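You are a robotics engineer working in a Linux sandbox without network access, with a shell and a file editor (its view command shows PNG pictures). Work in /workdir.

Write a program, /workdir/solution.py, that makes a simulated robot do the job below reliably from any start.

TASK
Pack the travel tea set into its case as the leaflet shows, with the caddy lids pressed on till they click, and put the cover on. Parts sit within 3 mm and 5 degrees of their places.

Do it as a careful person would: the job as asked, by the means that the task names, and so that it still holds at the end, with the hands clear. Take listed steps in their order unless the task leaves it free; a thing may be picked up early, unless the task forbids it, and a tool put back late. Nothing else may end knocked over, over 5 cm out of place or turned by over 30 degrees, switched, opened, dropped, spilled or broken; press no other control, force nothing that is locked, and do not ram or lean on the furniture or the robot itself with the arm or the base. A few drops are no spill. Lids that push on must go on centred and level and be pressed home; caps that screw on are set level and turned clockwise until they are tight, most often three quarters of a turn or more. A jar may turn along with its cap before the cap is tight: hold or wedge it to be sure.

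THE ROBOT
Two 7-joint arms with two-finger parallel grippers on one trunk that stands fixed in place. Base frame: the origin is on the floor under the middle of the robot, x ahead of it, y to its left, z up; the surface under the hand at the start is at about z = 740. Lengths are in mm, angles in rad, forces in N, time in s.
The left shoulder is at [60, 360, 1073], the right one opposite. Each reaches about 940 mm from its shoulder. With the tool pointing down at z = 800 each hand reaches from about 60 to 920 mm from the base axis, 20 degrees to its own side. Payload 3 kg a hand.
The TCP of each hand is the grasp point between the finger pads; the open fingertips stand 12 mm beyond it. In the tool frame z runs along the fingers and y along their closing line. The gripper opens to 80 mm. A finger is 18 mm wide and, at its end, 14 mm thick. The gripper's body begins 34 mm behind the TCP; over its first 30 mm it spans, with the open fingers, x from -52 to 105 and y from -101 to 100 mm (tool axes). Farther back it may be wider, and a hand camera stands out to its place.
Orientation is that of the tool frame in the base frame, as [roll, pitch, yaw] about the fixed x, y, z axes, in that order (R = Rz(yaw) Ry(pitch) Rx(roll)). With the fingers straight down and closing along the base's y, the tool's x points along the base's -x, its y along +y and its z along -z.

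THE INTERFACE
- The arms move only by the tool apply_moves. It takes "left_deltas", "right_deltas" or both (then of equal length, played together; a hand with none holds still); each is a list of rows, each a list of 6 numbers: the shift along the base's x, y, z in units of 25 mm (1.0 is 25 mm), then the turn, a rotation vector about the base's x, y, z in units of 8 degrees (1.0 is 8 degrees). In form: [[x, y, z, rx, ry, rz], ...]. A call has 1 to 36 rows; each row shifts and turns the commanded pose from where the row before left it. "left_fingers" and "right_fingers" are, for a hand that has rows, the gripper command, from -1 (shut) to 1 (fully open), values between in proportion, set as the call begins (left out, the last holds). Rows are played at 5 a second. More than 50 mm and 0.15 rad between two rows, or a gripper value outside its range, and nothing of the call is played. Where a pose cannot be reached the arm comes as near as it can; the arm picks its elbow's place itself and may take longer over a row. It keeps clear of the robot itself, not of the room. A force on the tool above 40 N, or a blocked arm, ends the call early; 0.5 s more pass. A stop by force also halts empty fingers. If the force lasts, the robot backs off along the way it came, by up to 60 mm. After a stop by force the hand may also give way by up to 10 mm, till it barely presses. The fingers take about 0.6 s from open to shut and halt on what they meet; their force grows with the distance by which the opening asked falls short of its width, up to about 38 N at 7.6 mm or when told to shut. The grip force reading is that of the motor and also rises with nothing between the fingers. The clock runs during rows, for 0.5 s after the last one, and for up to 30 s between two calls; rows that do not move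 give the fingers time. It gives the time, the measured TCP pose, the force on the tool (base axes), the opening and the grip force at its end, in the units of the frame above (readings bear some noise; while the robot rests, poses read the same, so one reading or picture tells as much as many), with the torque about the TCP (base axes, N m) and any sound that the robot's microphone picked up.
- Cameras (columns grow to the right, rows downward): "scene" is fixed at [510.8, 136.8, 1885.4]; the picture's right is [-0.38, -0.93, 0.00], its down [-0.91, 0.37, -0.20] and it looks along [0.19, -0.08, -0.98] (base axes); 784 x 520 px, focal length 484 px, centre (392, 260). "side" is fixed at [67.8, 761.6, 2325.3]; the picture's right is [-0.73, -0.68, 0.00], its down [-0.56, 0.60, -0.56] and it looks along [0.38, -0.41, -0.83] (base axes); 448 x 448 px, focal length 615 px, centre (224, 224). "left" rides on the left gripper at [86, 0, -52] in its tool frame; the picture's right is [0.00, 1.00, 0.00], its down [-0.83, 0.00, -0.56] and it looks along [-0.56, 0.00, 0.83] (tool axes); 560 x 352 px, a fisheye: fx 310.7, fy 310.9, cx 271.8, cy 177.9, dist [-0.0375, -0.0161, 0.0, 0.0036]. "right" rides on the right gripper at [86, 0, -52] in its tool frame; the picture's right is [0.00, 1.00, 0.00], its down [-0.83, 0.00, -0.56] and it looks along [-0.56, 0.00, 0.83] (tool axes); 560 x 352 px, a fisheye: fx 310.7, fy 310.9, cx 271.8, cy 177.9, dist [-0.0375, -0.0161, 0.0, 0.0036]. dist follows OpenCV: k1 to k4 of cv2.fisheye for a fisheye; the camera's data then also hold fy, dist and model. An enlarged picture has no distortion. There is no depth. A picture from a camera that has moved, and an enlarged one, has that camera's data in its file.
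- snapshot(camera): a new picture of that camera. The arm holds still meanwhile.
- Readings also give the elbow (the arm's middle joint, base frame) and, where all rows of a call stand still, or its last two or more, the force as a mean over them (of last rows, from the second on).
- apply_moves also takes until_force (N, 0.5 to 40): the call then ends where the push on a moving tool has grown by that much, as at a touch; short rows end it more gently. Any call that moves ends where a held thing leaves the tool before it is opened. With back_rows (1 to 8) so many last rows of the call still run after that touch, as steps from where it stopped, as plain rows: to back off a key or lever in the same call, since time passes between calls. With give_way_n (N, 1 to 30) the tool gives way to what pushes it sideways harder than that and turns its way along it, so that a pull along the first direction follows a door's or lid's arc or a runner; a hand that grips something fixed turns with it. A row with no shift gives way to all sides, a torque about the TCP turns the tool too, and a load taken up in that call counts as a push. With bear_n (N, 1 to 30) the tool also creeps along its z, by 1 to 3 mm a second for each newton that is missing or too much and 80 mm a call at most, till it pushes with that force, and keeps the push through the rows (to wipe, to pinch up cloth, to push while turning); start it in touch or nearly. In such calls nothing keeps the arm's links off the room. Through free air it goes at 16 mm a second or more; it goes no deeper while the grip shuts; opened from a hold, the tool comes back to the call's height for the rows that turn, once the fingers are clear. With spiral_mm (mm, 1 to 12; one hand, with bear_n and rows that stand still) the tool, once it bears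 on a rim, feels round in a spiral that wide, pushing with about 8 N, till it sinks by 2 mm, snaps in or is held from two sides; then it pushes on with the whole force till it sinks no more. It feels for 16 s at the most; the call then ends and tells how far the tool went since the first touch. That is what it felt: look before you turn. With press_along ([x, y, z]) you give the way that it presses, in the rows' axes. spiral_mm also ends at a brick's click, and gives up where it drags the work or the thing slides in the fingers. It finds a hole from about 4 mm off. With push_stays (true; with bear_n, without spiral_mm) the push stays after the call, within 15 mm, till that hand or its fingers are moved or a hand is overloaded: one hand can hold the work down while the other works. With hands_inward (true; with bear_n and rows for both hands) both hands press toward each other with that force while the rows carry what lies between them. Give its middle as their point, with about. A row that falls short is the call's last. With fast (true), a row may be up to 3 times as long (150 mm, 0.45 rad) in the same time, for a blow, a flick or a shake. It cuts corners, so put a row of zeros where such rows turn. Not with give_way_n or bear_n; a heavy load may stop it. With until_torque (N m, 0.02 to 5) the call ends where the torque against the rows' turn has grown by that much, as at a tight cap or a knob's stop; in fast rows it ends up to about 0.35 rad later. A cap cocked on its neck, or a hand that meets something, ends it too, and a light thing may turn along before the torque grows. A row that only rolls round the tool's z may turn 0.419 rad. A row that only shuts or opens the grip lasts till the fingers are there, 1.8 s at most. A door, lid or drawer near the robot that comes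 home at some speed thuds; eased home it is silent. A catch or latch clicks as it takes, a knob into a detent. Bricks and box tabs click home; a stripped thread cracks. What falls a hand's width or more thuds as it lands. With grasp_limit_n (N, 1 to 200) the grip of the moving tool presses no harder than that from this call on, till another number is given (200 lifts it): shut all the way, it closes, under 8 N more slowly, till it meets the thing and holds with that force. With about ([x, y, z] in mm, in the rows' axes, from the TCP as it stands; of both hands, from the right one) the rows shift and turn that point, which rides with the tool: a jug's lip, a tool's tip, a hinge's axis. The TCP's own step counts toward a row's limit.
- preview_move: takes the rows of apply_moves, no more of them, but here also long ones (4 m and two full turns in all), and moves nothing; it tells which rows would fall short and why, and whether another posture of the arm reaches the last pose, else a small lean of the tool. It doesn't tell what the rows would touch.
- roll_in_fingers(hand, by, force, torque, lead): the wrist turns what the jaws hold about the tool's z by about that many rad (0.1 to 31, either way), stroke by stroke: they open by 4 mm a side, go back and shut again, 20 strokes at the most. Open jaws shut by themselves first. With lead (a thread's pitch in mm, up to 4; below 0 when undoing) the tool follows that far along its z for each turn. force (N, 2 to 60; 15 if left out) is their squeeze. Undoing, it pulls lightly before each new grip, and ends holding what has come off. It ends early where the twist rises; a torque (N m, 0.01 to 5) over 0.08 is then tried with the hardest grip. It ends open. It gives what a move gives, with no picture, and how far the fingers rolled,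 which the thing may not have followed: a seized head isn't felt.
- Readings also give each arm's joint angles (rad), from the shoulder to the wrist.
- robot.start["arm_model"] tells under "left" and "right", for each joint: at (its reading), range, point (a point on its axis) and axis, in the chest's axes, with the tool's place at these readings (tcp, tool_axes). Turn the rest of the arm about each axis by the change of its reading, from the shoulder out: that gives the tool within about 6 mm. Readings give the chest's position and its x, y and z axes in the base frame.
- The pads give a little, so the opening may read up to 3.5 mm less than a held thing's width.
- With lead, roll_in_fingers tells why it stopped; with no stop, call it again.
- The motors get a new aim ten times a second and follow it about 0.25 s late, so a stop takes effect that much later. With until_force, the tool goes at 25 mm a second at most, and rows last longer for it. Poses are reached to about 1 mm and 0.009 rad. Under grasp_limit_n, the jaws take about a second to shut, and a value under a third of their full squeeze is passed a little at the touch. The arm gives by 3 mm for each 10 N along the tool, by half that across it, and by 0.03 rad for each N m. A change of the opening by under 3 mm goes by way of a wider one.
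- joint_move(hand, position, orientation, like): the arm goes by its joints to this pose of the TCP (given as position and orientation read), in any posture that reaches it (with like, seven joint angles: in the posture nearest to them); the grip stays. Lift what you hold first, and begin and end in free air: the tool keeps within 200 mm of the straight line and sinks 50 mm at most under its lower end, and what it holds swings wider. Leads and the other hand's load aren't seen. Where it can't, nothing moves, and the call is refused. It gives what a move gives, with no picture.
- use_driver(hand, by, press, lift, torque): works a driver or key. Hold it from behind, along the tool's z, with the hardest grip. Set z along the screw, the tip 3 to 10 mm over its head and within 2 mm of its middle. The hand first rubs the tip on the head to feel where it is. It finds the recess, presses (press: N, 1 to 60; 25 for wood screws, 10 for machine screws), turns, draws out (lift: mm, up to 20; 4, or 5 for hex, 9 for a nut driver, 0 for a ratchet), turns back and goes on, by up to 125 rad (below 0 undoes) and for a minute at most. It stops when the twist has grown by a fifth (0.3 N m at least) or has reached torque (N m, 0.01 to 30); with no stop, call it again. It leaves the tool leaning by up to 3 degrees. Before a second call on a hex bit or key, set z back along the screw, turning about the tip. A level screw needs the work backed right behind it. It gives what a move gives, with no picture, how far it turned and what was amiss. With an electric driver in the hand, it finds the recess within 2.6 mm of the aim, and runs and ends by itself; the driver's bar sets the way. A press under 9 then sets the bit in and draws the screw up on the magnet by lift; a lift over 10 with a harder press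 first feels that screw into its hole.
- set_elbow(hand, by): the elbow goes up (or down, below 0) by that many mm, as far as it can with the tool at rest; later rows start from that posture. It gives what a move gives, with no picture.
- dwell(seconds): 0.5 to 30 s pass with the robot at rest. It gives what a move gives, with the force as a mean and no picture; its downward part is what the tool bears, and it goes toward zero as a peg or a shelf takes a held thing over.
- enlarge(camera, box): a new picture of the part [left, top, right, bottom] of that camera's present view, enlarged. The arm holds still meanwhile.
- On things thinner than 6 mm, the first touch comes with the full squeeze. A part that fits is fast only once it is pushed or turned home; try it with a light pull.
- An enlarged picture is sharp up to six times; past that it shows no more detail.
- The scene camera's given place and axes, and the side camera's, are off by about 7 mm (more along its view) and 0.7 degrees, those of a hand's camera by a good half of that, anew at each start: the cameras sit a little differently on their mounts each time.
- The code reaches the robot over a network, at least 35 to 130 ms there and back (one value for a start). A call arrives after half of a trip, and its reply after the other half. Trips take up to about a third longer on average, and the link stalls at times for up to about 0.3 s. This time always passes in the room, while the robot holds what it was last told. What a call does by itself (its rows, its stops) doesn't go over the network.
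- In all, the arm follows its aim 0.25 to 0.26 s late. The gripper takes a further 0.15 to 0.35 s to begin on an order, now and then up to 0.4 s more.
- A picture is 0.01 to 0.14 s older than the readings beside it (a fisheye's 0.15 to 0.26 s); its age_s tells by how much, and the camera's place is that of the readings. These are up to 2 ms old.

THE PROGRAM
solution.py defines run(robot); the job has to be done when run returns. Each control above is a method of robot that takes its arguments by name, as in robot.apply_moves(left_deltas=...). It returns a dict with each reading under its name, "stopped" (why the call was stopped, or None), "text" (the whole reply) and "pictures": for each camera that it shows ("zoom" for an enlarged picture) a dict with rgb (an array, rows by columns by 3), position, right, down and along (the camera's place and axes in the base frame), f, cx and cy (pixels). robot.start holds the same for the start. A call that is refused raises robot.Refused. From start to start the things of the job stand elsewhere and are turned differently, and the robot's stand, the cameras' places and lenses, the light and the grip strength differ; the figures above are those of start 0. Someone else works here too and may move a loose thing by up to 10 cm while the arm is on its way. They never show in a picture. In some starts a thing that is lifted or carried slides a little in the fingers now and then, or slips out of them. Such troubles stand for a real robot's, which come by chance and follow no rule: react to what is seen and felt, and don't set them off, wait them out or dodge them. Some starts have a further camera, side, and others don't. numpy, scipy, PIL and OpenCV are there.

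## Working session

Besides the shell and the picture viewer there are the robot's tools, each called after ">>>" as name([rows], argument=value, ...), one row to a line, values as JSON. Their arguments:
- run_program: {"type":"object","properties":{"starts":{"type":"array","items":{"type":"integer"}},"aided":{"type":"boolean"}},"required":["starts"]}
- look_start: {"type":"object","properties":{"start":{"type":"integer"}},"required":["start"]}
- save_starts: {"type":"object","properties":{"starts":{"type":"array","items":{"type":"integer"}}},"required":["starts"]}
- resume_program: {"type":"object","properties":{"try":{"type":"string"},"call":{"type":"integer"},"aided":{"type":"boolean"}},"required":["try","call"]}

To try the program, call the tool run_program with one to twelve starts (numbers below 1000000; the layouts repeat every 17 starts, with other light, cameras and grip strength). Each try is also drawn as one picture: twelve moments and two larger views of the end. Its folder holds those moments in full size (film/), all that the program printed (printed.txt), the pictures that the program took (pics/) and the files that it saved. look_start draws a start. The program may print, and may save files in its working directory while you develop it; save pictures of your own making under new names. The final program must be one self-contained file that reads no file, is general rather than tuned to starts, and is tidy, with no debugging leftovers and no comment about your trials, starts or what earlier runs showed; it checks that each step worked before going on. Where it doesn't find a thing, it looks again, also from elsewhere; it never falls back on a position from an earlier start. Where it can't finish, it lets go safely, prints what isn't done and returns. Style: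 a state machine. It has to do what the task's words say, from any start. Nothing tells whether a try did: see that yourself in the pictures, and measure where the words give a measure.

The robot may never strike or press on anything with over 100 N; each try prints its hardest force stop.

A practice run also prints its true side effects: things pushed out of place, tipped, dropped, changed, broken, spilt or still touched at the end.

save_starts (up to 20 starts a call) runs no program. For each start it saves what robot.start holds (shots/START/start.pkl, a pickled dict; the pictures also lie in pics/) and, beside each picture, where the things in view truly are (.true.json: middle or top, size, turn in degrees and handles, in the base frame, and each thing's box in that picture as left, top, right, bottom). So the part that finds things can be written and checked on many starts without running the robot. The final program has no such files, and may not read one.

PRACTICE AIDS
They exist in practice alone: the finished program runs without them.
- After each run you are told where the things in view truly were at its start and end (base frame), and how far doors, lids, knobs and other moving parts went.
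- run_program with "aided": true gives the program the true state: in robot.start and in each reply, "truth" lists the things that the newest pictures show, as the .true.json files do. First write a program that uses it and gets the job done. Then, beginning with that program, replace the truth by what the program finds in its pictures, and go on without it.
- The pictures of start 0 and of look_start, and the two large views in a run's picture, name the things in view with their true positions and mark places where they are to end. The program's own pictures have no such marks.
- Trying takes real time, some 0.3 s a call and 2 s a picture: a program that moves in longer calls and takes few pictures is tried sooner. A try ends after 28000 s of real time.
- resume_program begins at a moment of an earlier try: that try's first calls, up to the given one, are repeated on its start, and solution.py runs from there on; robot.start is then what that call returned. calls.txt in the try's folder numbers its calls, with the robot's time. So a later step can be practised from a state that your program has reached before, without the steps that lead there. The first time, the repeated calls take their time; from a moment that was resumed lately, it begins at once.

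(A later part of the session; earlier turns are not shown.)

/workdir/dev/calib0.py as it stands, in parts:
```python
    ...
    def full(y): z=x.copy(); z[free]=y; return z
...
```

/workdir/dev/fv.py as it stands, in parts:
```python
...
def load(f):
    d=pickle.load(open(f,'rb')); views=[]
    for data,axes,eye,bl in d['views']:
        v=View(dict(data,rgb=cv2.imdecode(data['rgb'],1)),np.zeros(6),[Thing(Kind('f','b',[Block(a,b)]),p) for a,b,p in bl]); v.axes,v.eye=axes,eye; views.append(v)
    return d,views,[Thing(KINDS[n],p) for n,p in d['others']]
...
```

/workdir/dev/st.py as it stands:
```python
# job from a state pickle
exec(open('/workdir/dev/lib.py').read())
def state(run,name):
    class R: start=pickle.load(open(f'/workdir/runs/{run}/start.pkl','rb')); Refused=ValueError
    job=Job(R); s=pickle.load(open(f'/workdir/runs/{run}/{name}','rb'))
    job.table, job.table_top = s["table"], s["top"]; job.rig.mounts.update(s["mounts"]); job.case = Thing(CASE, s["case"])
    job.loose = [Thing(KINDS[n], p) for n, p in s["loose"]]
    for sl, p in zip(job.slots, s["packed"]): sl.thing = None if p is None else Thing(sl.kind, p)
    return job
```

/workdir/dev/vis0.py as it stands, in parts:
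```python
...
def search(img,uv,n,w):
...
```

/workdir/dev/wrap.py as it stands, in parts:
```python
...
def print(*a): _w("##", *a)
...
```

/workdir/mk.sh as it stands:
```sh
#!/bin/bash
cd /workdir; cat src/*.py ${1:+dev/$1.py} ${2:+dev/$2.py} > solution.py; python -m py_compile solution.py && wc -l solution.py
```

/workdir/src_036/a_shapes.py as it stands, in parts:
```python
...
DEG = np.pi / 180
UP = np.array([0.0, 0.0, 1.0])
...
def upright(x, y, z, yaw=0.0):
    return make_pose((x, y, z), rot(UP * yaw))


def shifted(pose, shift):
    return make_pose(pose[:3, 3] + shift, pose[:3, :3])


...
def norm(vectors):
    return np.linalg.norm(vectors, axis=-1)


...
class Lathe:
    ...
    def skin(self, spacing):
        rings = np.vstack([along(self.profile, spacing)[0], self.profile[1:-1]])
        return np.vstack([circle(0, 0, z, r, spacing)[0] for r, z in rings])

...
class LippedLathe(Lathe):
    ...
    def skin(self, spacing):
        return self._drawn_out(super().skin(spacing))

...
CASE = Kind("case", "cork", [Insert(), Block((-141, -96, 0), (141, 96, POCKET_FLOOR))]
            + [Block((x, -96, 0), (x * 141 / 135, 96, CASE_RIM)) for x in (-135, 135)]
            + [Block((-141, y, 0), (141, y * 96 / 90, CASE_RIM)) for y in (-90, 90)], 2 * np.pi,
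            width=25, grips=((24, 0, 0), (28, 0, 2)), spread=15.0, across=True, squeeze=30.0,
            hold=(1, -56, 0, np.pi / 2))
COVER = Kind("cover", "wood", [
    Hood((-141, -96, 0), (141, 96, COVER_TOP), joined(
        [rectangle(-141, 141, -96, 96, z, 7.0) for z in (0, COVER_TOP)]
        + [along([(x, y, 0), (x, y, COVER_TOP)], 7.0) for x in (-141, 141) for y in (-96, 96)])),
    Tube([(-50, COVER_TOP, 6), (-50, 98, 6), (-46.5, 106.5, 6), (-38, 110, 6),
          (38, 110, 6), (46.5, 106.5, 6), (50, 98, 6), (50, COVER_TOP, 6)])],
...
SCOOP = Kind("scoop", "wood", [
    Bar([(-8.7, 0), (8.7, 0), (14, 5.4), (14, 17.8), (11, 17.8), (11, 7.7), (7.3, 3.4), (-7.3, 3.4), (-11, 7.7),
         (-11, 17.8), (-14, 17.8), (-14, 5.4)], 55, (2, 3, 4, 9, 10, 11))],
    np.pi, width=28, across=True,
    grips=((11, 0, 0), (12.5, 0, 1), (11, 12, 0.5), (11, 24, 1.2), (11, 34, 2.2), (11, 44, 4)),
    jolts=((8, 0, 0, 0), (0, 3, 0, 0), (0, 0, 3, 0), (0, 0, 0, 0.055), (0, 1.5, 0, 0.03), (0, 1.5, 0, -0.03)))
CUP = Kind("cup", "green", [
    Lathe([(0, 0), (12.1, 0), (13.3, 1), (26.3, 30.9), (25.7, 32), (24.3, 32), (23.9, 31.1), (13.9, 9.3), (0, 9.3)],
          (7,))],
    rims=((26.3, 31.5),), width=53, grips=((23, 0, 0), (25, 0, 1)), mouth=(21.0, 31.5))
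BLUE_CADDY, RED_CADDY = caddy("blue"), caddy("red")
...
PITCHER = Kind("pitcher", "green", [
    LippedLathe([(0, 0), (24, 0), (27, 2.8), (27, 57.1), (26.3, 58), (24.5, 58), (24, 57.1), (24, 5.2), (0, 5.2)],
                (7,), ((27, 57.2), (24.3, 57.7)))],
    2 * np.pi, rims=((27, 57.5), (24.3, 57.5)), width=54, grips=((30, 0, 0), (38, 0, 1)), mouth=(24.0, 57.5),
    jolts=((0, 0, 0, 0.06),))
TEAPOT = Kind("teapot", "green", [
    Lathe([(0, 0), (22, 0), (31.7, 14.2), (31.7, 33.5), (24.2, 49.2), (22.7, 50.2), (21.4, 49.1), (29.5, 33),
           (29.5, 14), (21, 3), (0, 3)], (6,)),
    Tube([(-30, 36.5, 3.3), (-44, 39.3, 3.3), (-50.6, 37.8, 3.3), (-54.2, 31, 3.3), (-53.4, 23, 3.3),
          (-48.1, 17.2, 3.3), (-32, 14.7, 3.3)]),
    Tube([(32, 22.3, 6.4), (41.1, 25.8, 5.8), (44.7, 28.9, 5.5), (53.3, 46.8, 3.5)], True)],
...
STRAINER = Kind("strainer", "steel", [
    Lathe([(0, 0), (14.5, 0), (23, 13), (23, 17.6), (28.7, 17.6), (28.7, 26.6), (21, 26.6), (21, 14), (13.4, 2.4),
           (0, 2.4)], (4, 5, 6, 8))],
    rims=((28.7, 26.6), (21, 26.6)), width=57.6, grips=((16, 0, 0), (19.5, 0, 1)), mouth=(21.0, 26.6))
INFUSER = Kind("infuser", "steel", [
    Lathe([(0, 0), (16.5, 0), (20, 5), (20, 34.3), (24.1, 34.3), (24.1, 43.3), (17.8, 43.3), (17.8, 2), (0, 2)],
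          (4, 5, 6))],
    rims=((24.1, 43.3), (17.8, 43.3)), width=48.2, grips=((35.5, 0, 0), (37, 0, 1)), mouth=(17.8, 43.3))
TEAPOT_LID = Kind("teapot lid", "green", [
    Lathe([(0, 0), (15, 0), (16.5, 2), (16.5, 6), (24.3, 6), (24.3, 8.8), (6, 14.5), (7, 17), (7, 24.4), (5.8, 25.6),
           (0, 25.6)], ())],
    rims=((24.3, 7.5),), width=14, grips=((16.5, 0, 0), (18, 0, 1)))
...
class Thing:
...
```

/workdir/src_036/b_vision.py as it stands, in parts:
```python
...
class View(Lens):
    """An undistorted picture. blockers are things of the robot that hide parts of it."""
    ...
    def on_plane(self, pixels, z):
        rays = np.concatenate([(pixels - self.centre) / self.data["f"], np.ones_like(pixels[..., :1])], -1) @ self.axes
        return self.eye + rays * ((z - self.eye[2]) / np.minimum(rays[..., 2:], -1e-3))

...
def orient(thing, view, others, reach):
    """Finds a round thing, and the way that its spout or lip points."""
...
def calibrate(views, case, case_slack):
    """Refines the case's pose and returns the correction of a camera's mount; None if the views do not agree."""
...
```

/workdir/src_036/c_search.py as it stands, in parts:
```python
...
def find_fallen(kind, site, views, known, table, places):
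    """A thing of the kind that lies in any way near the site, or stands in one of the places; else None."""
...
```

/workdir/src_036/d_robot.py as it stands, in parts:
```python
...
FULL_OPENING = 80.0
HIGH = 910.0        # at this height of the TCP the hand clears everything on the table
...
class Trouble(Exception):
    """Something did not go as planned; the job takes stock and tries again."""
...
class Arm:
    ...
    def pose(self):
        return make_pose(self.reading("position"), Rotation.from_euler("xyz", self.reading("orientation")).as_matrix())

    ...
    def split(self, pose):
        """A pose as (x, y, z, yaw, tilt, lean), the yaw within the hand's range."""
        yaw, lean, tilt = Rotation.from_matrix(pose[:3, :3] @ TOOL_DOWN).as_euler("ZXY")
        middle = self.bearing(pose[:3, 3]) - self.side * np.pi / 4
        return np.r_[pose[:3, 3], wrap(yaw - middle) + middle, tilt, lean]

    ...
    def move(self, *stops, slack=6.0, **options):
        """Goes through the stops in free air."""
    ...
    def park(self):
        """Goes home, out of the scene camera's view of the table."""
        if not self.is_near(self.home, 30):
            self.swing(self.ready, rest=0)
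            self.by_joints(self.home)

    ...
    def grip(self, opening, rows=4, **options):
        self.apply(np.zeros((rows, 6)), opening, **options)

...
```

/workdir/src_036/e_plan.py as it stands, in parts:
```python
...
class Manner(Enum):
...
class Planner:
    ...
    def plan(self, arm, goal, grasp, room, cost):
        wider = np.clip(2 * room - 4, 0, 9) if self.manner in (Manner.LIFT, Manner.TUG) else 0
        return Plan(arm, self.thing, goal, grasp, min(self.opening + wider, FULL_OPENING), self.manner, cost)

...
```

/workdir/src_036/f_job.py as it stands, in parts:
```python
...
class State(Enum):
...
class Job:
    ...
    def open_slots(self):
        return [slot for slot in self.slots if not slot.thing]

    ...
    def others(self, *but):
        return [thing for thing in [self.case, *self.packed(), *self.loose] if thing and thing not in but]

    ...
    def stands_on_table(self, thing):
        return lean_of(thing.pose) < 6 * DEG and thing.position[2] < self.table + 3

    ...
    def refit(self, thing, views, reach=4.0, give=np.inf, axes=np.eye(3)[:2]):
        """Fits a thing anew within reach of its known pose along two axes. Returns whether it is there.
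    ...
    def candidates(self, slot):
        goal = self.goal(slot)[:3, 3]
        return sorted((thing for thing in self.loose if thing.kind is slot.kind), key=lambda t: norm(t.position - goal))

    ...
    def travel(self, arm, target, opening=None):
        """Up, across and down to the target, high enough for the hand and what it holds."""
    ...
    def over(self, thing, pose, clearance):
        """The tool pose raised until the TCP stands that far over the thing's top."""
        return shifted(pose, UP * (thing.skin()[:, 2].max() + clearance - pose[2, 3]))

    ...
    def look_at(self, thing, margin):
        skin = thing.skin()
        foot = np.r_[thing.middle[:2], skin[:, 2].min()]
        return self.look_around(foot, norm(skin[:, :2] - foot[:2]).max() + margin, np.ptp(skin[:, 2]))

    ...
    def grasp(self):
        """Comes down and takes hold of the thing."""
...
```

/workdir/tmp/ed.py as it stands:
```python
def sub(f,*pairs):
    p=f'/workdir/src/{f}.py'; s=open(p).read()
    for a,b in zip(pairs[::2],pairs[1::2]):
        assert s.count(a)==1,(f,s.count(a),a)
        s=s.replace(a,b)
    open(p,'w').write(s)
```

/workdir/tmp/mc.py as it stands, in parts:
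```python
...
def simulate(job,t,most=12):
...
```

View /workdir/tmp/m.png

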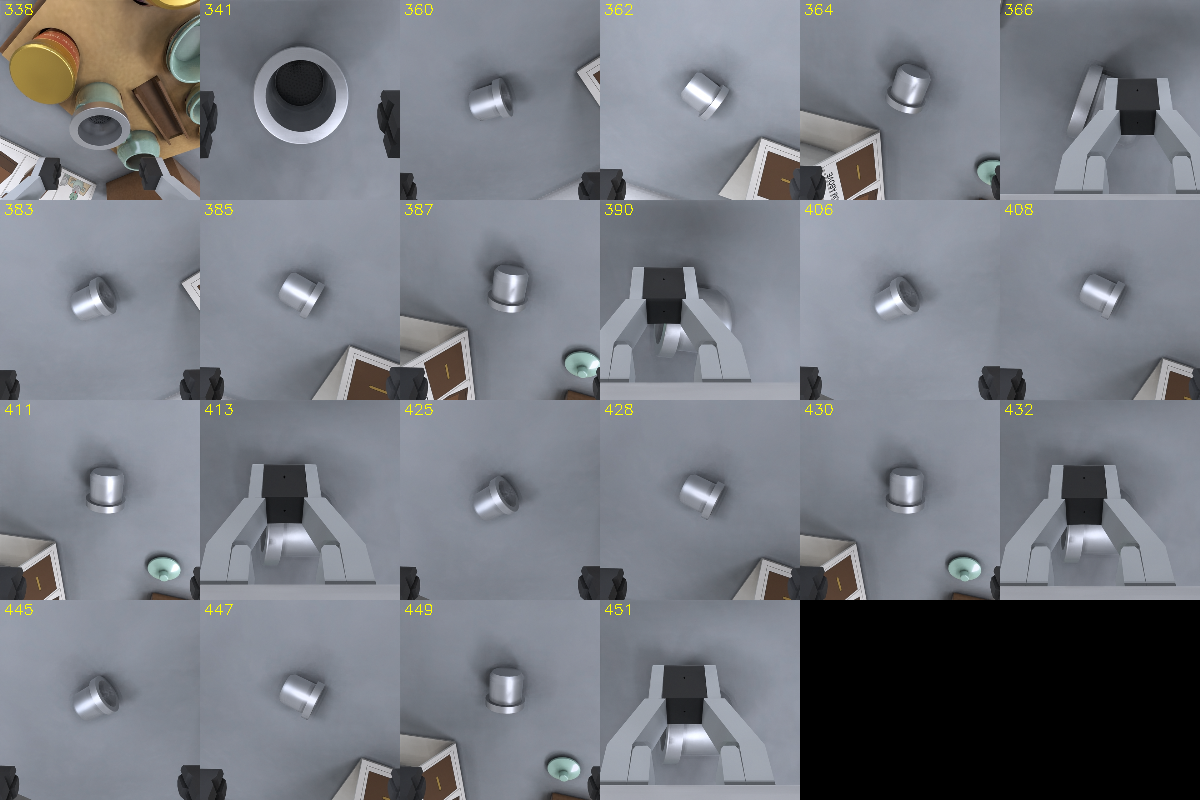

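```bash
cd /workdir && cat tmp/mc.py | head -60; cat > tmp/d7.py <<'E'
exec(open('/workdir/dev/st.py').read())
import json
run='037_start194'
def view(n):
    j=json.load(open(f'runs/{run}/pics/{n:03d}_zoom.json')); j={k:np.array(v) if isinstance(v,list) else v for k,v in j.items()}
    return View(dict(j,rgb=cv2.imread(f'runs/{run}/pics/{n:03d}_zoom.png')[...,::-1].copy()),mount)
mount=np.zeros(6)
case=Thing(CASE,upright(774,-58,740.3,-98*DEG))
mount=calibrate([view(n) for n in (31,33,36,39,41)],case,[30,30,1e-6,1e-6,1e-6,.1]); print(mount,case.position)
out=[]
for ns in ((360,362,364),(383,385,387),(406,408,411)):
    vs=[view(n) for n in ns]
    site=np.mean([v.on_plane(v.size/2,762.) for v in vs],0)
    t=find_fallen(INFUSER,site,vs,[case],740.3,[]); print(site,t and (t.middle,t.pose[:3,2],t.match)); out.append(t and t.pose)
pickle.dump((mount,case.pose,out),open('tmp/i194.pkl','wb'))
E
python tmp/d7.py
```

```text
"""planner coverage for toppled things: python mc.py SEED0 SEED1 [kinds]"""
import os; os.environ["OMP_NUM_THREADS"]=os.environ["OPENBLAS_NUM_THREADS"]="1"
exec(open('/workdir/dev/st.py').read()); cv2.setNumThreads(1)
RUNS=[os.path.basename(r) for r in sorted(glob.glob('/workdir/runs/029_*')+glob.glob('/workdir/runs/031_*')) if not r.endswith('126')]
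def lay(job,k,xy,lean,az,spin):
    R=rot(UP*az)@rot(np.array([0,lean*DEG,0]))@rot(UP*spin); t=Thing(k,make_pose((0,0,0),R))
    t.pose=shifted(t.pose,np.r_[xy-t.middle[:2],job.table-t.skin()[:,2].min()]); return t
def case(seed,kinds=None):
    g=np.random.default_rng(seed)
    while True:
        run=RUNS[g.integers(len(RUNS))]; fs=sorted(glob.glob(f'/workdir/runs/{run}/s*_verify.pkl'))
        job=state(run,os.path.basename(fs[g.integers(len(fs))]))
        if not job.open_slots() or job.missing() or any(not job.stands_on_table(t) for t in job.loose): continue
        slot=job.open_slots()[0]; k=slot.kind
        old=job.table_top.reshape(-1,2); job.table_top=cv2.convexHull(np.float32(np.vstack([old+25*heading(np.array(a))[:2] for a in np.arange(0,6.28,.3)]+[o.skin()[:,:2] for o in job.others()])))
        if k in (COVER,SCOOP) or kinds and k.name not in kinds: continue
        t0=job.candidates(slot)[0]; job.loose.remove(t0)
        rests=[r for r in sorted(set(k.resting.tolist())) if r>20]
        w=np.array([(k.resting==r).sum()*(0.25 if r>120 else 1) for r in rests],float)
        for _ in range(30):
            s=g.random()**1.5; xy=(t0.position*(1-s)+job.goal(slot)[:3,3]*s)[:2]+g.normal(0,45,2)
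            t=lay(job,k,xy,g.choice(rests,p=w/w.sum()),g.random()*6.283,np.pi/2 if k.period else 0)
            sk=t.skin(); low=sk*(1,1,0)+UP*(job.table+8)
            if xy[0]>600 and not overlaps(t,job.others()) and min(min(o.distance(sk).min(),o.distance(low).min()) for o in job.others())>0.5:
                job.loose.append(t); return job,t,run
def simulate(job,t,most=12):
    steps=[]
    for i in range(most):
        try: job.choose()
        except Trouble as e: return False,steps
        p=job.plan
        if p is None: return False,steps
        th=p.thing; l=lean_of(p.goal)/DEG
        steps.append(f"{p.arm.name[0]}:{p.manner.name}{'' if th is t else '('+th.kind.name+')'}:{l:.0f}:c{p.cost:.0f}")
        if job.slot:
            if th is t or not t.toppled: return True,steps
            th.pose=p.goal; job.loose.remove(th); job.slot.thing=th
        elif p.manner is Manner.LIFT and l>1 and p.goal[2,3]<job.table+80:
            mid=Thing(th.kind,p.goal).middle; az=np.arctan2(p.goal[1,2],p.goal[0,2]); r=th.kind.resting[round(l)]
            th.pose=lay(job,th.kind,mid[:2],r,az,np.pi/2 if th.kind.period else 0).pose
        else: job.place(th,p.goal)
    return False,steps
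if __name__=='__main__':
    seeds=range(int(sys.argv[1]),int(sys.argv[2])) if sys.argv[1]!='-' else map(int,sys.argv[2].split(','))
    for seed in seeds:
        job,t,run=case(seed,sys.argv[3:]); t0=time.time(); m=t.middle.round(); l=lean_of(t.pose)/DEG
        a=job.nearest_arm(m); d=norm((m-a.shoulder)[:2]); face=wrap(np.arctan2(t.pose[1,2],t.pose[0,2])-a.bearing(m))/DEG
        gap=min(o.distance(t.skin()).min() for o in job.others(t))
        ok,steps=simulate(job,t)
        print(seed,'OK ' if ok else 'BAD',t.kind.name,m[:2],f"lean{l:.0f} d{d:.0f} face{face:.0f} gap{gap:.0f}",' '.join(steps),f"{time.time()-t0:.0f}s",flush=True)
[ -1.89   1.57 -11.66  -0.     0.    -0.  ] [773.95 -58.42 740.3 ]
[ 963.25 -396.2   762.  ] (array([ 952.34, -406.92,  762.91]), array([0.3 , 0.94, 0.15]), 0.69118332862854)
[ 945.52 -391.38  762.  ] (array([ 936.19, -402.4 ,  762.01]), array([0.13, 0.98, 0.15]), 0.6700445413589478)
[ 922.9  -417.73  762.  ] (array([ 915.29, -426.36,  762.86]), array([0.09, 0.98, 0.15]), 0.6119441986083984)
```

```bash
cd /workdir && ls -d runs/0*start{7,24,109,126,143,160,177} 2>/dev/null; cat > tmp/d8.py <<'E'
exec(open('/workdir/tmp/mc.py').read().split("if __name__")[0])
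mount,cp,poses=pickle.load(open('tmp/i194.pkl','rb'))
run='028_start109'
fs=sorted(glob.glob(f'runs/{run}/s*_verify.pkl'))
for p in poses:
    for f in fs:
        job=state(run,os.path.basename(f))
        if [s.kind for s in job.open_slots()]==[INFUSER,TEAPOT_LID,COVER]: break
    first=state(run,os.path.basename(fs[0]))
    job.table_top=cv2.convexHull(np.float32(np.vstack([o.skin()[:,:2] for o in first.others()]+[Thing(SCOOP,upright(678,-452,740,9*DEG)).skin()[:,:2]])))
    t=job.candidates(job.open_slots()[0])[0]; t.pose=p; print(t.kind.name,t.middle)
    for i in range(8):
        ok,steps=simulate(job,t,1); print('  ',steps,t.middle,job.plan and job.plan.grasp[:3,3])
        if ok or not steps: break
E
time python tmp/d8.py
```

```text
runs/005_start7
runs/017_start24
runs/018_start24
runs/020_start7
runs/024_start24
runs/025_start109
runs/027_start109
runs/028_start109
runs/029_start126
runs/030_start143
runs/032_start160
runs/033_start177
infuser [ 952.34 -406.92  762.91]
   ['r:PUSH:81:c-1'] [ 943.28 -373.11  762.91] [-36.39 -11.32  10.25]
   ['r:PUSH:81:c11'] [ 927.75 -431.07  762.91] [-22.61   1.72  65.52]
   ['r:PUSH:81:c5'] [ 918.69 -397.26  762.91] [-22.93 -24.18 -12.18]
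   ['r:PUSH:81:c4'] [ 888.69 -449.22  762.91] [ -9.18 -11.88  78.47]
   ['r:PUSH:81:c-3'] [ 806.59 -427.22  762.91] [-13.04 -36.12  25.54]
   ['r:LIFT:25:c4'] [ 760.   -435.    761.88] [-2.46  0.   36.02]
   ['r:LIFT:0:c3'] [ 760.   -435.    761.88] [-0.95  0.39 51.35]
infuser [ 936.19 -402.4   762.01]
   ['r:PUSH:81:c13'] [ 893.76 -444.83  762.01] [-28.16 -18.98  51.72]
   ['r:PUSH:81:c-3'] [ 811.66 -422.83  762.01] [-16.64 -31.54  20.1 ]
   ['r:LIFT:25:c4'] [ 760.   -435.    761.88] [-2.46  0.   36.02]
   ['r:LIFT:0:c3'] [ 760.   -435.    761.88] [-0.95  0.39 51.35]
infuser [ 915.29 -426.36  762.86]
   ['r:PUSH:81:c3'] [ 833.18 -448.36  762.86] [-17.76 -33.84  37.08]
   ['r:LIFT:25:c5'] [ 760.   -460.    761.88] [-2.46  0.   36.02]
   ['r:LIFT:0:c3'] [ 760.   -460.    761.88] [-0.95  0.39 51.35]
real	0m7.967s
user	0m7.574s
sys	0m0.304s
```

```bash
cd /workdir && python - <<'E'
import glob,re,collections
res=collections.defaultdict(list)
for f in sorted(glob.glob('runs/0[23]*/log.txt')):
    if int(f[5:8])<24: continue
    m=None
    for l in open(f):
        x=re.search(r'plan \w+ (.*?) at.*lean(\d+)>.* (LIFT|HOOK|PUSH|DRAG|TUG)',l)
        if x: m=(x[3],'toppled' if int(x[2])>25 else 'up'); k=x[1]
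        y=re.search(r'(f\d+_approach_\w+) c\d+ ok=(\w+) m([\d.]+)',l)
        if y and m: res[m].append((float(y[3]),y[2][0],f[5:17]+'/'+y[1]))
for m,v in res.items():
    v.sort(); print(m,len(v),'fails',sum(x[1]=='F' for x in v)); print('   ',[x for x in v if x[1]=='T'][:8]); print('   F',[x[2] for x in v if x[1]=='F'][:30])
E
```

```text
('LIFT', 'up') 1234 fails 17
    [(0.38, 'T', '028_start114/f084_approach_strainer'), (0.39, 'T', '032_start165/f016_approach_caddy_lid'), (0.45, 'T', '030_start143/f029_approach_caddy_lid'), (0.48, 'T', '030_start138/f018_approach_cover'), (0.49, 'T', '028_start113/f081_approach_infuser'), (0.49, 'T', '030_start138/f004_approach_cover'), (0.49, 'T', '031_start151/f012_approach_cup'), (0.5, 'T', '025_start102/f088_approach_pitcher')]
   F ['024_start28//f002_approach_pitcher', '025_start104/f066_approach_pitcher', '035_start185/f004_approach_pitcher', '025_start111/f062_approach_pitcher', '030_start144/f043_approach_caddy_lid', '032_start157/f002_approach_blue_caddy', '029_start128/f056_approach_caddy_lid', '036_start191/f073_approach_caddy_lid', '029_start130/f007_approach_cup', '029_start131/f009_approach_cup', '035_start187/f014_approach_cup', '028_start119/f007_approach_cup', '030_start143/f002_approach_blue_caddy', '025_start101/f007_approach_cup', '028_start120/f007_approach_cup', '036_start189/f002_approach_scoop', '025_start108/f012_approach_cup']
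('PUSH', 'toppled') 4 fails 0
    [(0.49, 'T', '035_start187/f004_approach_cup'), (0.57, 'T', '024_start17//f004_approach_cup'), (0.7, 'T', '035_start187/f045_approach_cup'), (0.81, 'T', '035_start188/f006_approach_pitcher')]
   F []
('LIFT', 'toppled') 77 fails 1
    [(0.43, 'T', '030_start139/f009_approach_blue_caddy'), (0.43, 'T', '030_start139/f013_approach_blue_caddy'), (0.43, 'T', '032_start163/f020_approach_caddy_lid'), (0.44, 'T', '030_start142/f013_approach_pitcher'), (0.44, 'T', '032_start162/f017_approach_caddy_lid'), (0.45, 'T', '035_start187/f032_approach_cup'), (0.46, 'T', '032_start162/f029_approach_caddy_lid'), (0.47, 'T', '024_start17//f006_approach_cup')]
   F ['032_start165/f014_approach_caddy_lid']
('HOOK', 'up') 19 fails 0
    [(0.75, 'T', '029_start121/f040_approach_teapot'), (0.75, 'T', '031_start155/f040_approach_teapot'), (0.76, 'T', '029_start124/f040_approach_teapot'), (0.76, 'T', '036_start189/f054_approach_teapot'), (0.76, 'T', '036_start192/f059_approach_teapot'), (0.77, 'T', '025_start107/f040_approach_teapot'), (0.77, 'T', '031_start156/f073_approach_teapot'), (0.8, 'T', '024_start28//f013_approach_teapot')]
   F []
('TUG', 'up') 3 fails 0
    [(0.94, 'T', '029_start129/f004_approach_case'), (0.95, 'T', '029_start129/f002_approach_case'), (0.96, 'T', '029_start129/f006_approach_case')]
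   F []
('PUSH', 'up') 1 fails 0
    [(0.71, 'T', '035_start188/f016_approach_pitcher')]
   F []
```

```bash
cd /workdir/tmp && cat > e52.py <<'E'
from ed import sub
sub("f_job",
'''        """Hovers over the thing and measures where it is."""
        arm, thing = self.arm, self.plan.thing
        self.park(but=arm)
        self.travel(arm, self.over(thing, thing.pose @ self.plan.grasp, 45), self.plan.opening)
        view, before = self.look_at(thing, 20.0), thing.pose
        if thing.kind in (TEAPOT, PITCHER) and self.stands_on_table(thing):
            orient(thing, view, self.others(thing), 8)
        if not self.refit(thing, [view], 8.0, 4.0):
            raise Trouble(f"the {thing.kind.name} is not where it was")
''','''        """Hovers over the thing and measures where it is; since the fingers may hide it, also from higher up.

        What is not seen from here is searched for anew, unless that search has just found it at the same place again.
        """
        arm, thing, before = self.arm, self.plan.thing, self.plan.thing.pose
        self.park(but=arm)
        self.travel(arm, self.over(thing, thing.pose @ self.plan.grasp, 45), self.plan.opening)
        if self.plan.manner is Manner.PUSH or not self.measure(thing):
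            arm.move(shifted(arm.pose, UP * max(HIGH - arm.pose[2, 3], 30)))
            arm.grip(FULL_OPENING)
            if not self.measure(thing) and norm(thing.middle - self.doubted) > 3:
                self.doubted = thing.middle
                raise Trouble(f"the {thing.kind.name} is not where it was")
            arm.grip(self.plan.opening, 6)
''',
'''    def watch(self, point):
''','''    def measure(self, thing):
        """Fits a loose thing anew from where the hand is. Returns whether it is there."""
        view, before = self.look_at(thing, 20.0), thing.pose
        if thing.kind in (TEAPOT, PITCHER) and self.stands_on_table(thing):
            orient(thing, view, self.others(thing), 8)
        if self.refit(thing, [view], 8.0, 4.0):
            return True
        thing.pose = before
        return False

    def watch(self, point):
''',
'''        self.slot = self.plan = self.held = None
''','''        self.slot = self.plan = self.held = None
        self.doubted = np.full(3, np.inf)       # where a thing was last missed by the hand over it
''',
'''PATIENCE = 16 ''','''PATIENCE = 20 ''')
E
python e52.py; cd ..; awk 'length>120{print FILENAME": "FNR}' src/*.py
cat > tmp/t037.txt <<'E'
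193|705 -45 -94|759 20 -93|759 20|760 20|753 -82 -94|753 -81|655 57|650 -10|655 58|646 -75|646 -74|651 -9|747 -151|648 -143|702 -14 86|704 -45 -94
195|715 -61 -86|759 9 -86|759 8|759 9|767 -91 -85|767 -92|657 -32|661 -99|657 -33|652 32|661 -99|653 32|772 -162|672 -168|708 -32 94|714 -62 -86
196|751 -62 -84|794 9 -84|794 9|794 9|804 -90 -82|804 -91|686 30|699 -102|692 -36|692 -37|686 30|700 -103|812 -159|711 -170|743 -33 96|750 -62 -84
197|783 -74 -91|835 -9 -92|835 -9|836 -9|832 -109 -91|832 -109|729 26|727 -107|730 24|727 -41|727 -108|727 -42|830 -179|731 -176|778 -44 88|782 -74 -92
198|790 -80 -90|841 -13 -93|841 -13|842 -13|840 -116 -90|839 -116|734 18|734 -47|733 -114|734 -114|735 -48|734 16|840 -183|739 -183|786 -51 90|789 -81 -90
199|757 -61 -94|810 2 -94|811 1|811 2|805 -99 -94|804 -100|707 40|702 -26|703 -26|698 -91|699 -90|707 41|800 -167|699 -161|754 -32 86|756 -61 -94
200|723 -64 -82|764 9 -82|763 8|763 7|775 -90 -82|775 -90|653 25|663 -39|654 26|662 -39|672 -105|672 -106|785 -158|686 -172|713 -36 98|722 -63 -82
201|727 -53 -87|775 15 -88|775 15|775 15|779 -84 -87|780 -85|666 41|670 -24|666 42|673 -89|672 -88|670 -25|783 -155|681 -158|720 -24 93|727 -54 -87
202|787 -65 -94|841 -2 -94|841 -3|841 -4|833 -101 -94|834 -101|728 -94|733 -28|738 37|738 36|728 -94|733 -27|828 -170|729 -163|783 -35 86|786 -64 -94
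203|784 -54 -94|837 9 -93|838 8|839 8|831 -92 -95|831 -92|730 -19|725 -85|730 -18|736 47|727 -84|735 47|827 -161|726 -153|780 -25 -94|783 -55 -94
204|787 -55 -91|838 11 -91|838 10|838 10|836 -90 -92|836 -91|734 45|731 -22|731 -22|730 -89|730 -88|734 44|834 -160|734 -157|782 -26 90|786 -56 -91
E
python tmp/chk.py tmp/t037.txt x; sed -n 1,12p runs/037_start193/calls.txt | tr '\n' ';'
```

```text
193 tea2.5 inf2.5 lid2.6 pit0.4 str1.3 c0.8 c1.4 c1.6 c0.9 c1.5 c0.4 red1.1 blu1.5 sco0.7 cov1.0 | worst 2.6 mm, 1 deg teapot [-2.4 -0.4]
195 tea1.4 inf1.3 lid1.4 pit0.5 str0.6 c1.0 c0.5 c0.1 c0.9 c0.5 c1.1 red1.7 blu0.8 sco0.6 cov1.4 | worst 1.7 mm, 1 deg teapot [-0.8 -1.2]
196 tea0.2 inf0.2 lid0.2 pit0.7 str0.4 c0.8 c0.5 c0.1 c1.1 c0.8 c1.9 red0.7 blu0.9 sco0.3 cov1.0 | worst 1.9 mm, 2 deg teapot [-0.2  0.1]
197 tea0.5 inf0.5 lid1.5 pit0.2 str0.2 c0.8 c0.8 c1.5 c0.8 c1.5 c1.5 red1.1 blu0.4 sco0.7 cov1.0 | worst 1.5 mm, 1 deg teapot [-0.2  0.5]
198 tea1.4 inf1.4 lid2.1 pit1.7 str1.9 c0.6 c0.7 c0.9 c0.3 c0.9 c2.3 red0.6 blu0.5 sco1.3 cov1.4 | worst 2.3 mm, 3 deg teapot [-1.3  0.6]
199 tea1.3 inf0.6 lid0.5 pit0.8 str1.9 c0.8 c1.4 c0.7 c0.9 c1.2 c0.8 red0.1 blu1.4 sco1.3 cov1.0 | worst 1.9 mm, 0 deg teapot [-0.4 -1.3]
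200 tea0.9 inf0.7 lid1.3 pit2.3 str2.3 c1.5 c0.8 c0.5 c1.5 c0.2 c0.8 red1.9 blu1.5 sco1.5 cov1.4 | worst 2.3 mm, 0 deg teapot [-0.8  0.4]
201 tea1.2 inf1.2 lid1.2 pit0.8 str1.5 c1.3 c0.6 c0.5 c0.7 c1.7 c1.4 red1.9 blu0.9 sco0.9 cov1.0 | worst 1.9 mm, 1 deg teapot [0.3 1.1]
202 tea1.2 inf0.8 lid1.3 pit2.1 str1.7 c0.9 c1.1 c0.5 c1.1 c0.9 c2.0 red1.8 blu1.0 sco1.3 cov1.4 | worst 2.1 mm, 0 deg teapot [-0.9 -0.9]
203 tea1.8 inf0.6 lid0.5 pit0.7 str0.7 c1.0 c1.3 c0.4 c1.1 c1.3 c0.8 red0.8 blu0.8 sco1.7 cov1.4 | worst 1.8 mm, 1 deg teapot [-0.6 -1.6]
204 tea1.4 inf0.6 lid0.6 pit0.3 str0.8 c0.9 c0.9 c0.9 c1.4 c0.4 c0.7 red0.9 blu0.6 sco1.3 cov1.4 | worst 1.4 mm, 1 deg teapot [-1.2 -0.6]
teapot [-0.77 -0.3 ] [0.7  0.87]
infuser [-0.25 -0.21] [0.83 0.69]
lid [-0.26  0.15] [0.97 0.94]
pitcher [-0.19 -0.28] [0.88 0.73]
strainer [ 0.17 -0.3 ] [1.1  0.77]
c [-0.03 -0.31] [0.71 0.6 ]
c [ 0.16 -0.35] [0.64 0.6 ]
c [ 0.08 -0.31] [0.64 0.45]
c [ 0.33 -0.29] [0.7  0.58]
c [-0.27  0.08] [0.8  0.71]
c [ 0.6  -0.04] [1.09 0.59]
red [ 0.19 -0.17] [1.01 0.78]
blue [-0.12 -0.62] [0.67 0.42]
scoop [ 0.64 -0.41] [0.58 0.62]
cover [ 0.28 -0.9 ] [0.76 0.28]
1 3.0 s apply_moves;2 5.3 s joint_move;3 7.7 s apply_moves;4 9.9 s joint_move;5 10.0 s snapshot;6 13.2 s joint_move;7 16.9 s apply_moves;8 17.0 s enlarge;9 20.8 s apply_moves;10 20.9 s enlarge;11 23.7 s apply_moves;12 23.8 s enlarge;
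```

View /workdir/runs/037_start193/film.png

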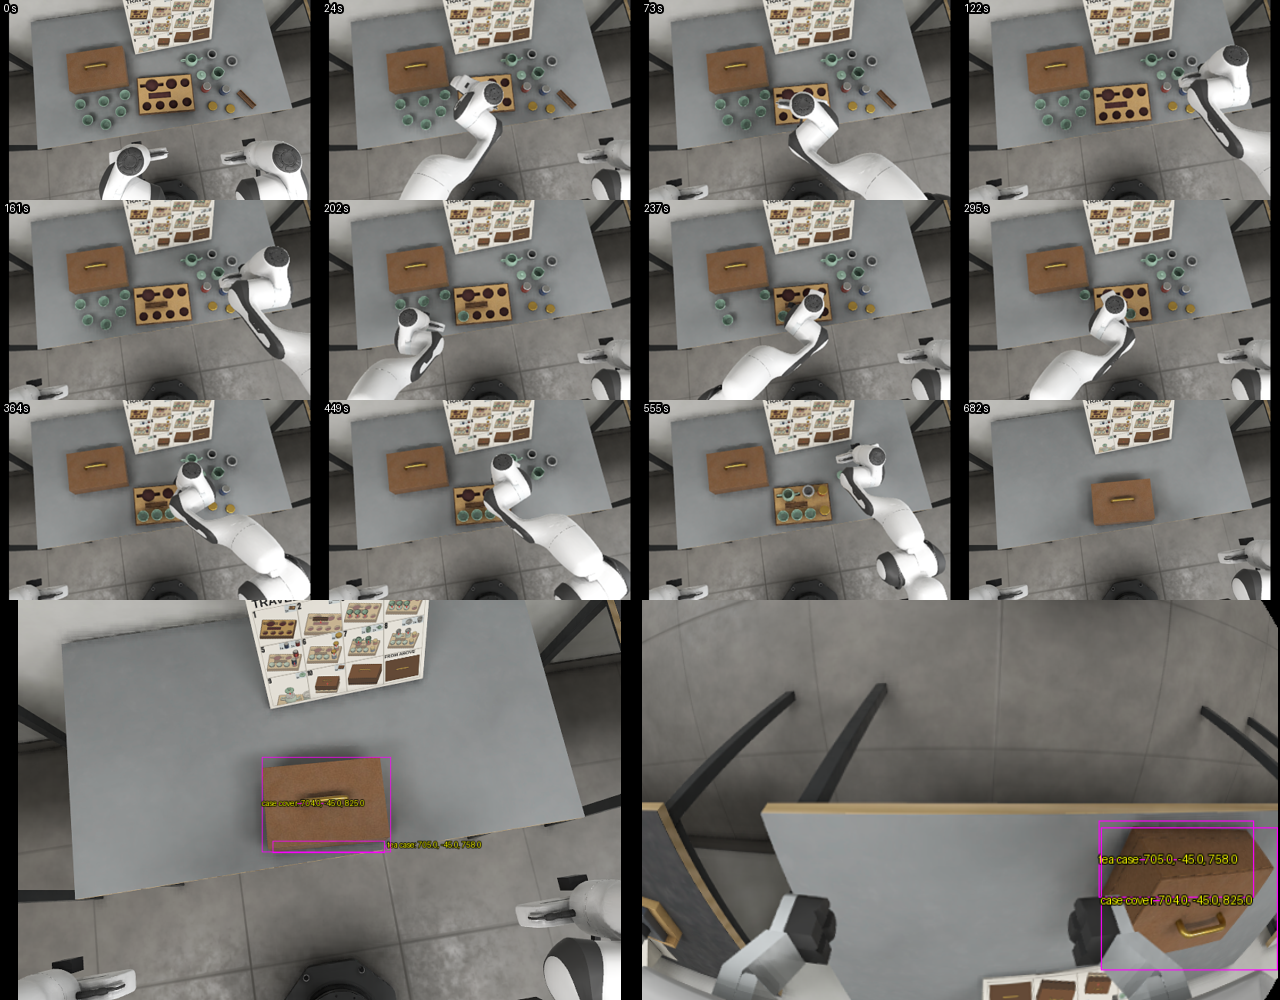

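```bash
cd /workdir && cat dev/drv11.py
```

```text
# dev driver: lays things on their sides, pushes them, stands them up; moves the cover aside and puts it on
import random as _random
_D.update(cap=30, pushes=0, cover=0); _Q = [CUP, BLUE_CADDY, INFUSER]
_ch = Job.choose
def _lay(self, t):
    P, best = self.planner(t), None
    for arm, (pick, room) in P.picks.items():
        for s, i in np.argwhere(pick < 6)[::3]:
            g = P.grasps[s, i]
            for a in (-55, 55):
                axes = rot((t.pose @ g)[:3, 1] * a * DEG) @ t.pose[:3, :3]
                goal = make_pose(t.position - axes[:, 2] * (1, 1, 0) * t.kind.height / 2 - UP * (t.kind.skin @ axes[2]).min(), axes)
                c = pick[s, i] + P.rate_tools(arm, (goal @ g)[None], np.array([True]))[0][0]
                if c < 40 and (not best or c < best.cost): best = P.plan(arm, goal, g, room[s, i], c)
    return best
def _go(self, plan, what):
    _w("DRIVER", what, plan and (plan.arm.name, plan.thing.middle, (plan.goal - plan.thing.pose)[:3, 3], (plan.thing.pose @ plan.grasp)[:3, 3], plan.arm.split(plan.thing.pose @ plan.grasp)[3:] / DEG))
    self.plan, self.slot = plan, None
    return State.APPROACH if plan else State.CHOOSE
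def ch(self):
    top = [t for t in self.loose if t.toppled]
    if top and _D["pushes"] < 2:
        _D["pushes"] += 1
        return _go(self, self.push_plan(top[0]), "push " + top[0].kind.name)
    if top and self.patience > 8: return _ch(self)
    self.patience = PATIENCE
    if _Q and not top:
        kind = _Q.pop(0); _D["pushes"] = 0
        return _go(self, _lay(self, min((t for t in self.loose if t.kind is kind), key=lambda t: norm(t.position - (800, 100, 740)))), "lay " + kind.name)
    cover, slot = next((t for t in self.loose if t.kind is COVER), None), self.slots[-1]
    _D["cover"] += 1
    if not cover or _D["cover"] > 3: return State.FINISH
    if _D["cover"] == 1:
        spots = [s for s in self.spots(cover) if norm(s[:3, 3] - cover.position) > 80]
        return _go(self, self.detour(cover, spots, self.goal(slot), self.planner(cover)), "cover aside")
    self.plan, self.slot = self.best_move([(cover, slot)], [slot])
    return State.APPROACH
Job.choose = ch
```

```bash
cd /workdir && python - <<'E'
s=open('dev/drv11.py').read()
s=s.replace('_Q = [CUP, BLUE_CADDY, INFUSER]','_Q = [INFUSER, STRAINER, PITCHER, RED_CADDY]').replace('_D["pushes"] < 2','_D["pushes"] < 1').replace('self.patience > 8','self.patience > 4').replace('pick < 6','pick < 9').replace('(-55, 55)','(-65, -55, 55, 65)').replace("c = pick[s, i] + P.rate","c = -abs(a) / 3 + pick[s, i] + P.rate")
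s=s[:s.index('    cover, slot = next')]+'    return State.FINISH\nJob.choose = ch\n'
open('dev/drv14.py','w').write(s)
E
./mk.sh wrap drv14
```

```text
2480 solution.py
```

>>> run_program(starts=[194,195,200,204])

```text
start 194: the program ran to its end; ended at 504 s after 235 calls; force stops 0; side effects: none; picture: runs/038_start194/film.png
truly, at the start (base frame, mm): tea case middle [774.0, -58.0, 758.0], turned -98.0 degrees; small teapot middle [922.0, -302.0, 765.0], turned -82.0 degrees; tall infuser middle [941.0, -447.0, 761.0], turned -124.0 degrees; small teapot lid middle [837.0, -279.0, 753.0], turned -95.0 degrees; tea pitcher middle [813.0, -371.0, 769.0], turned -107.0 degrees; shallow strainer middle [833.0, -469.0, 753.0], turned -112.0 degrees; tasting cup middle [661.0, 155.0, 756.0], turned -81.0 degrees; tasting cup middle [667.0, 241.0, 756.0], turned -78.0 degrees; tasting cup middle [634.0, 348.0, 756.0], turned -74.0 degrees; tasting cup middle [744.0, 161.0, 756.0], turned -100.0 degrees; tasting cup middle [771.0, 242.0, 756.0], turned -87.0 degrees; tasting cup middle [756.0, 354.0, 756.0], turned -82.0 degrees; red tea caddy middle [622.0, -191.0, 769.0], turned -85.0 degrees; blue tea caddy middle [758.0, -297.0, 769.0], turned -79.0 degrees; tea scoop middle [678.0, -452.0, 749.0], turned 9.0 degrees; case cover middle [918.0, 271.0, 799.0], turned -90.0 degrees
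truly, at the end (base frame, mm): tea case middle [774.0, -58.0, 758.0], turned -98.0 degrees; small teapot middle [922.0, -302.0, 765.0], turned -82.0 degrees; tall infuser middle [941.0, -447.0, 761.0], turned -124.0 degrees; small teapot lid middle [837.0, -279.0, 753.0], turned -95.0 degrees; tea pitcher middle [812.0, -374.0, 769.0], turned 64.0 degrees; shallow strainer middle [812.0, -456.0, 753.0], turned -119.0 degrees; tasting cup middle [661.0, 155.0, 756.0], turned -81.0 degrees; tasting cup middle [667.0, 241.0, 756.0], turned -78.0 degrees; tasting cup middle [634.0, 348.0, 756.0], turned -74.0 degrees; tasting cup middle [744.0, 161.0, 756.0], turned -100.0 degrees; tasting cup middle [771.0, 242.0, 756.0], turned -87.0 degrees; tasting cup middle [756.0, 354.0, 756.0], turned -82.0 degrees; red tea caddy middle [630.0, 74.0, 769.0], turned -49.0 degrees; blue tea caddy middle [758.0, -297.0, 769.0], turned -79.0 degrees; tea scoop middle [678.0, -452.0, 749.0], turned 9.0 degrees; case cover middle [918.0, 271.0, 799.0], turned -90.0 degrees

start 195: the program ran to its end; ended at 516 s after 243 calls; force stops 0; side effects: none; picture: runs/038_start195/film.png
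truly, at the start (base frame, mm): tea case middle [715.0, -61.0, 758.0], turned -86.0 degrees; small teapot middle [929.0, -281.0, 765.0], turned -74.0 degrees; tall infuser middle [939.0, -466.0, 761.0], turned -116.0 degrees; small teapot lid middle [813.0, -254.0, 753.0], turned -90.0 degrees; tea pitcher middle [817.0, -346.0, 769.0], turned -75.0 degrees; shallow strainer middle [838.0, -444.0, 753.0], turned -106.0 degrees; tasting cup middle [647.0, 145.0, 756.0], turned -89.0 degrees; tasting cup middle [675.0, 244.0, 756.0], turned -78.0 degrees; tasting cup middle [630.0, 350.0, 756.0], turned -100.0 degrees; tasting cup middle [731.0, 156.0, 756.0], turned -79.0 degrees; tasting cup middle [752.0, 242.0, 756.0], turned -90.0 degrees; tasting cup middle [733.0, 335.0, 756.0], turned -106.0 degrees; red tea caddy middle [739.0, -282.0, 769.0], turned -98.0 degrees; blue tea caddy middle [744.0, -387.0, 769.0], turned -89.0 degrees; tea scoop middle [681.0, -474.0, 749.0], turned 38.0 degrees; case cover middle [912.0, 257.0, 799.0], turned -89.0 degrees
truly, at the end (base frame, mm): tea case middle [715.0, -61.0, 758.0], turned -86.0 degrees; small teapot middle [929.0, -281.0, 765.0], turned -74.0 degrees; tall infuser middle [939.0, -466.0, 761.0], turned -116.0 degrees; small teapot lid middle [859.0, -276.0, 753.0], turned -80.0 degrees; tea pitcher middle [879.0, -361.0, 769.0], turned 125.0 degrees; shallow strainer middle [832.0, -471.0, 753.0], turned -105.0 degrees; tasting cup middle [647.0, 145.0, 756.0], turned -89.0 degrees; tasting cup middle [675.0, 244.0, 756.0], turned -78.0 degrees; tasting cup middle [630.0, 350.0, 756.0], turned -100.0 degrees; tasting cup middle [731.0, 156.0, 756.0], turned -79.0 degrees; tasting cup middle [752.0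, 242.0, 756.0], turned -90.0 degrees; tasting cup middle [733.0, 335.0, 756.0], turned -106.0 degrees; red tea caddy middle [760.0, -277.0, 769.0], turned -79.0 degrees; blue tea caddy middle [744.0, -387.0, 769.0], turned -89.0 degrees; tea scoop middle [681.0, -474.0, 749.0], turned 38.0 degrees; case cover middle [912.0, 257.0, 799.0], turned -89.0 degrees

start 200: the program ran to its end; ended at 521 s after 262 calls; force stops 0; side effects: none; picture: runs/038_start200/film.png
truly, at the start (base frame, mm): tea case middle [723.0, -63.0, 758.0], turned -82.0 degrees; small teapot middle [911.0, -251.0, 765.0], turned -83.0 degrees; tall infuser middle [936.0, -429.0, 761.0], turned -123.0 degrees; small teapot lid middle [827.0, -266.0, 753.0], turned -99.0 degrees; tea pitcher middle [802.0, -359.0, 769.0], turned -74.0 degrees; shallow strainer middle [809.0, -470.0, 753.0], turned -90.0 degrees; tasting cup middle [682.0, 165.0, 756.0], turned -64.0 degrees; tasting cup middle [661.0, 249.0, 756.0], turned -101.0 degrees; tasting cup middle [694.0, 370.0, 756.0], turned -73.0 degrees; tasting cup middle [763.0, 166.0, 756.0], turned -89.0 degrees; tasting cup middle [758.0, 248.0, 756.0], turned -95.0 degrees; tasting cup middle [785.0, 359.0, 756.0], turned -96.0 degrees; red tea caddy middle [744.0, -258.0, 769.0], turned -96.0 degrees; blue tea caddy middle [725.0, -352.0, 769.0], turned -98.0 degrees; tea scoop middle [709.0, -472.0, 749.0], turned 20.0 degrees; case cover middle [925.0, 250.0, 799.0], turned -90.0 degrees
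truly, at the end (base frame, mm): tea case middle [723.0, -63.0, 758.0], turned -82.0 degrees; small teapot middle [911.0, -251.0, 765.0], turned -83.0 degrees; tall infuser middle [936.0, -429.0, 761.0], turned -123.0 degrees; small teapot lid middle [827.0, -266.0, 753.0], turned -99.0 degrees; tea pitcher middle [801.0, -360.0, 769.0], turned -75.0 degrees; shallow strainer middle [837.0, -458.0, 753.0], turned -59.0 degrees; tasting cup middle [682.0, 165.0, 756.0], turned -64.0 degrees; tasting cup middle [661.0, 249.0, 756.0], turned -101.0 degrees; tasting cup middle [694.0, 370.0, 756.0], turned -73.0 degrees; tasting cup middle [763.0, 166.0, 756.0], turned -89.0 degrees; tasting cup middle [758.0, 248.0, 756.0], turned -95.0 degrees; tasting cup middle [785.0, 359.0, 756.0], turned -96.0 degrees; red tea caddy middle [709.0, -425.0, 770.0], turned -124.0 degrees; blue tea caddy middle [725.0, -352.0, 769.0], turned -98.0 degrees; tea scoop middle [709.0, -472.0, 749.0], turned 20.0 degrees; case cover middle [925.0, 250.0, 799.0], turned -90.0 degrees

start 204: the program ran to its end; ended at 525 s after 245 calls; force stops 0; side effects: none; picture: runs/038_start204/film.png
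truly, at the start (base frame, mm): tea case middle [787.0, -55.0, 758.0], turned -91.0 degrees; small teapot middle [946.0, -303.0, 765.0], turned -47.0 degrees; tall infuser middle [937.0, -440.0, 761.0], turned -89.0 degrees; small teapot lid middle [812.0, -280.0, 753.0], turned -81.0 degrees; tea pitcher middle [818.0, -369.0, 769.0], turned -96.0 degrees; shallow strainer middle [794.0, -505.0, 753.0], turned -85.0 degrees; tasting cup middle [675.0, 156.0, 756.0], turned -106.0 degrees; tasting cup middle [667.0, 232.0, 756.0], turned -91.0 degrees; tasting cup middle [637.0, 335.0, 756.0], turned -119.0 degrees; tasting cup middle [771.0, 141.0, 756.0], turned -77.0 degrees; tasting cup middle [748.0, 249.0, 756.0], turned -73.0 degrees; tasting cup middle [757.0, 343.0, 756.0], turned -92.0 degrees; red tea caddy middle [637.0, -174.0, 769.0], turned -100.0 degrees; blue tea caddy middle [736.0, -296.0, 769.0], turned -114.0 degrees; tea scoop middle [682.0, -457.0, 749.0], turned 1.0 degrees; case cover middle [925.0, 250.0, 799.0], turned -90.0 degrees
truly, at the end (base frame, mm): tea case middle [787.0, -55.0, 758.0], turned -91.0 degrees; small teapot middle [946.0, -303.0, 765.0], turned -47.0 degrees; tall infuser middle [937.0, -440.0, 761.0], turned -89.0 degrees; small teapot lid middle [812.0, -280.0, 753.0], turned -81.0 degrees; tea pitcher middle [805.0, -367.0, 769.0], turned -105.0 degrees; shallow strainer middle [849.0, -478.0, 753.0], turned -84.0 degrees; tasting cup middle [675.0, 156.0, 756.0], turned -106.0 degrees; tasting cup middle [667.0, 232.0, 756.0], turned -91.0 degrees; tasting cup middle [637.0, 335.0, 756.0], turned -119.0 degrees; tasting cup middle [771.0, 141.0, 756.0], turned -77.0 degrees; tasting cup middle [748.0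, 249.0, 756.0], turned -73.0 degrees; tasting cup middle [757.0, 343.0, 756.0], turned -92.0 degrees; red tea caddy middle [735.0, -394.0, 769.0], turned 56.0 degrees; blue tea caddy middle [736.0, -296.0, 769.0], turned -114.0 degrees; tea scoop middle [682.0, -457.0, 749.0], turned 1.0 degrees; case cover middle [925.0, 250.0, 799.0], turned -90.0 degrees
```

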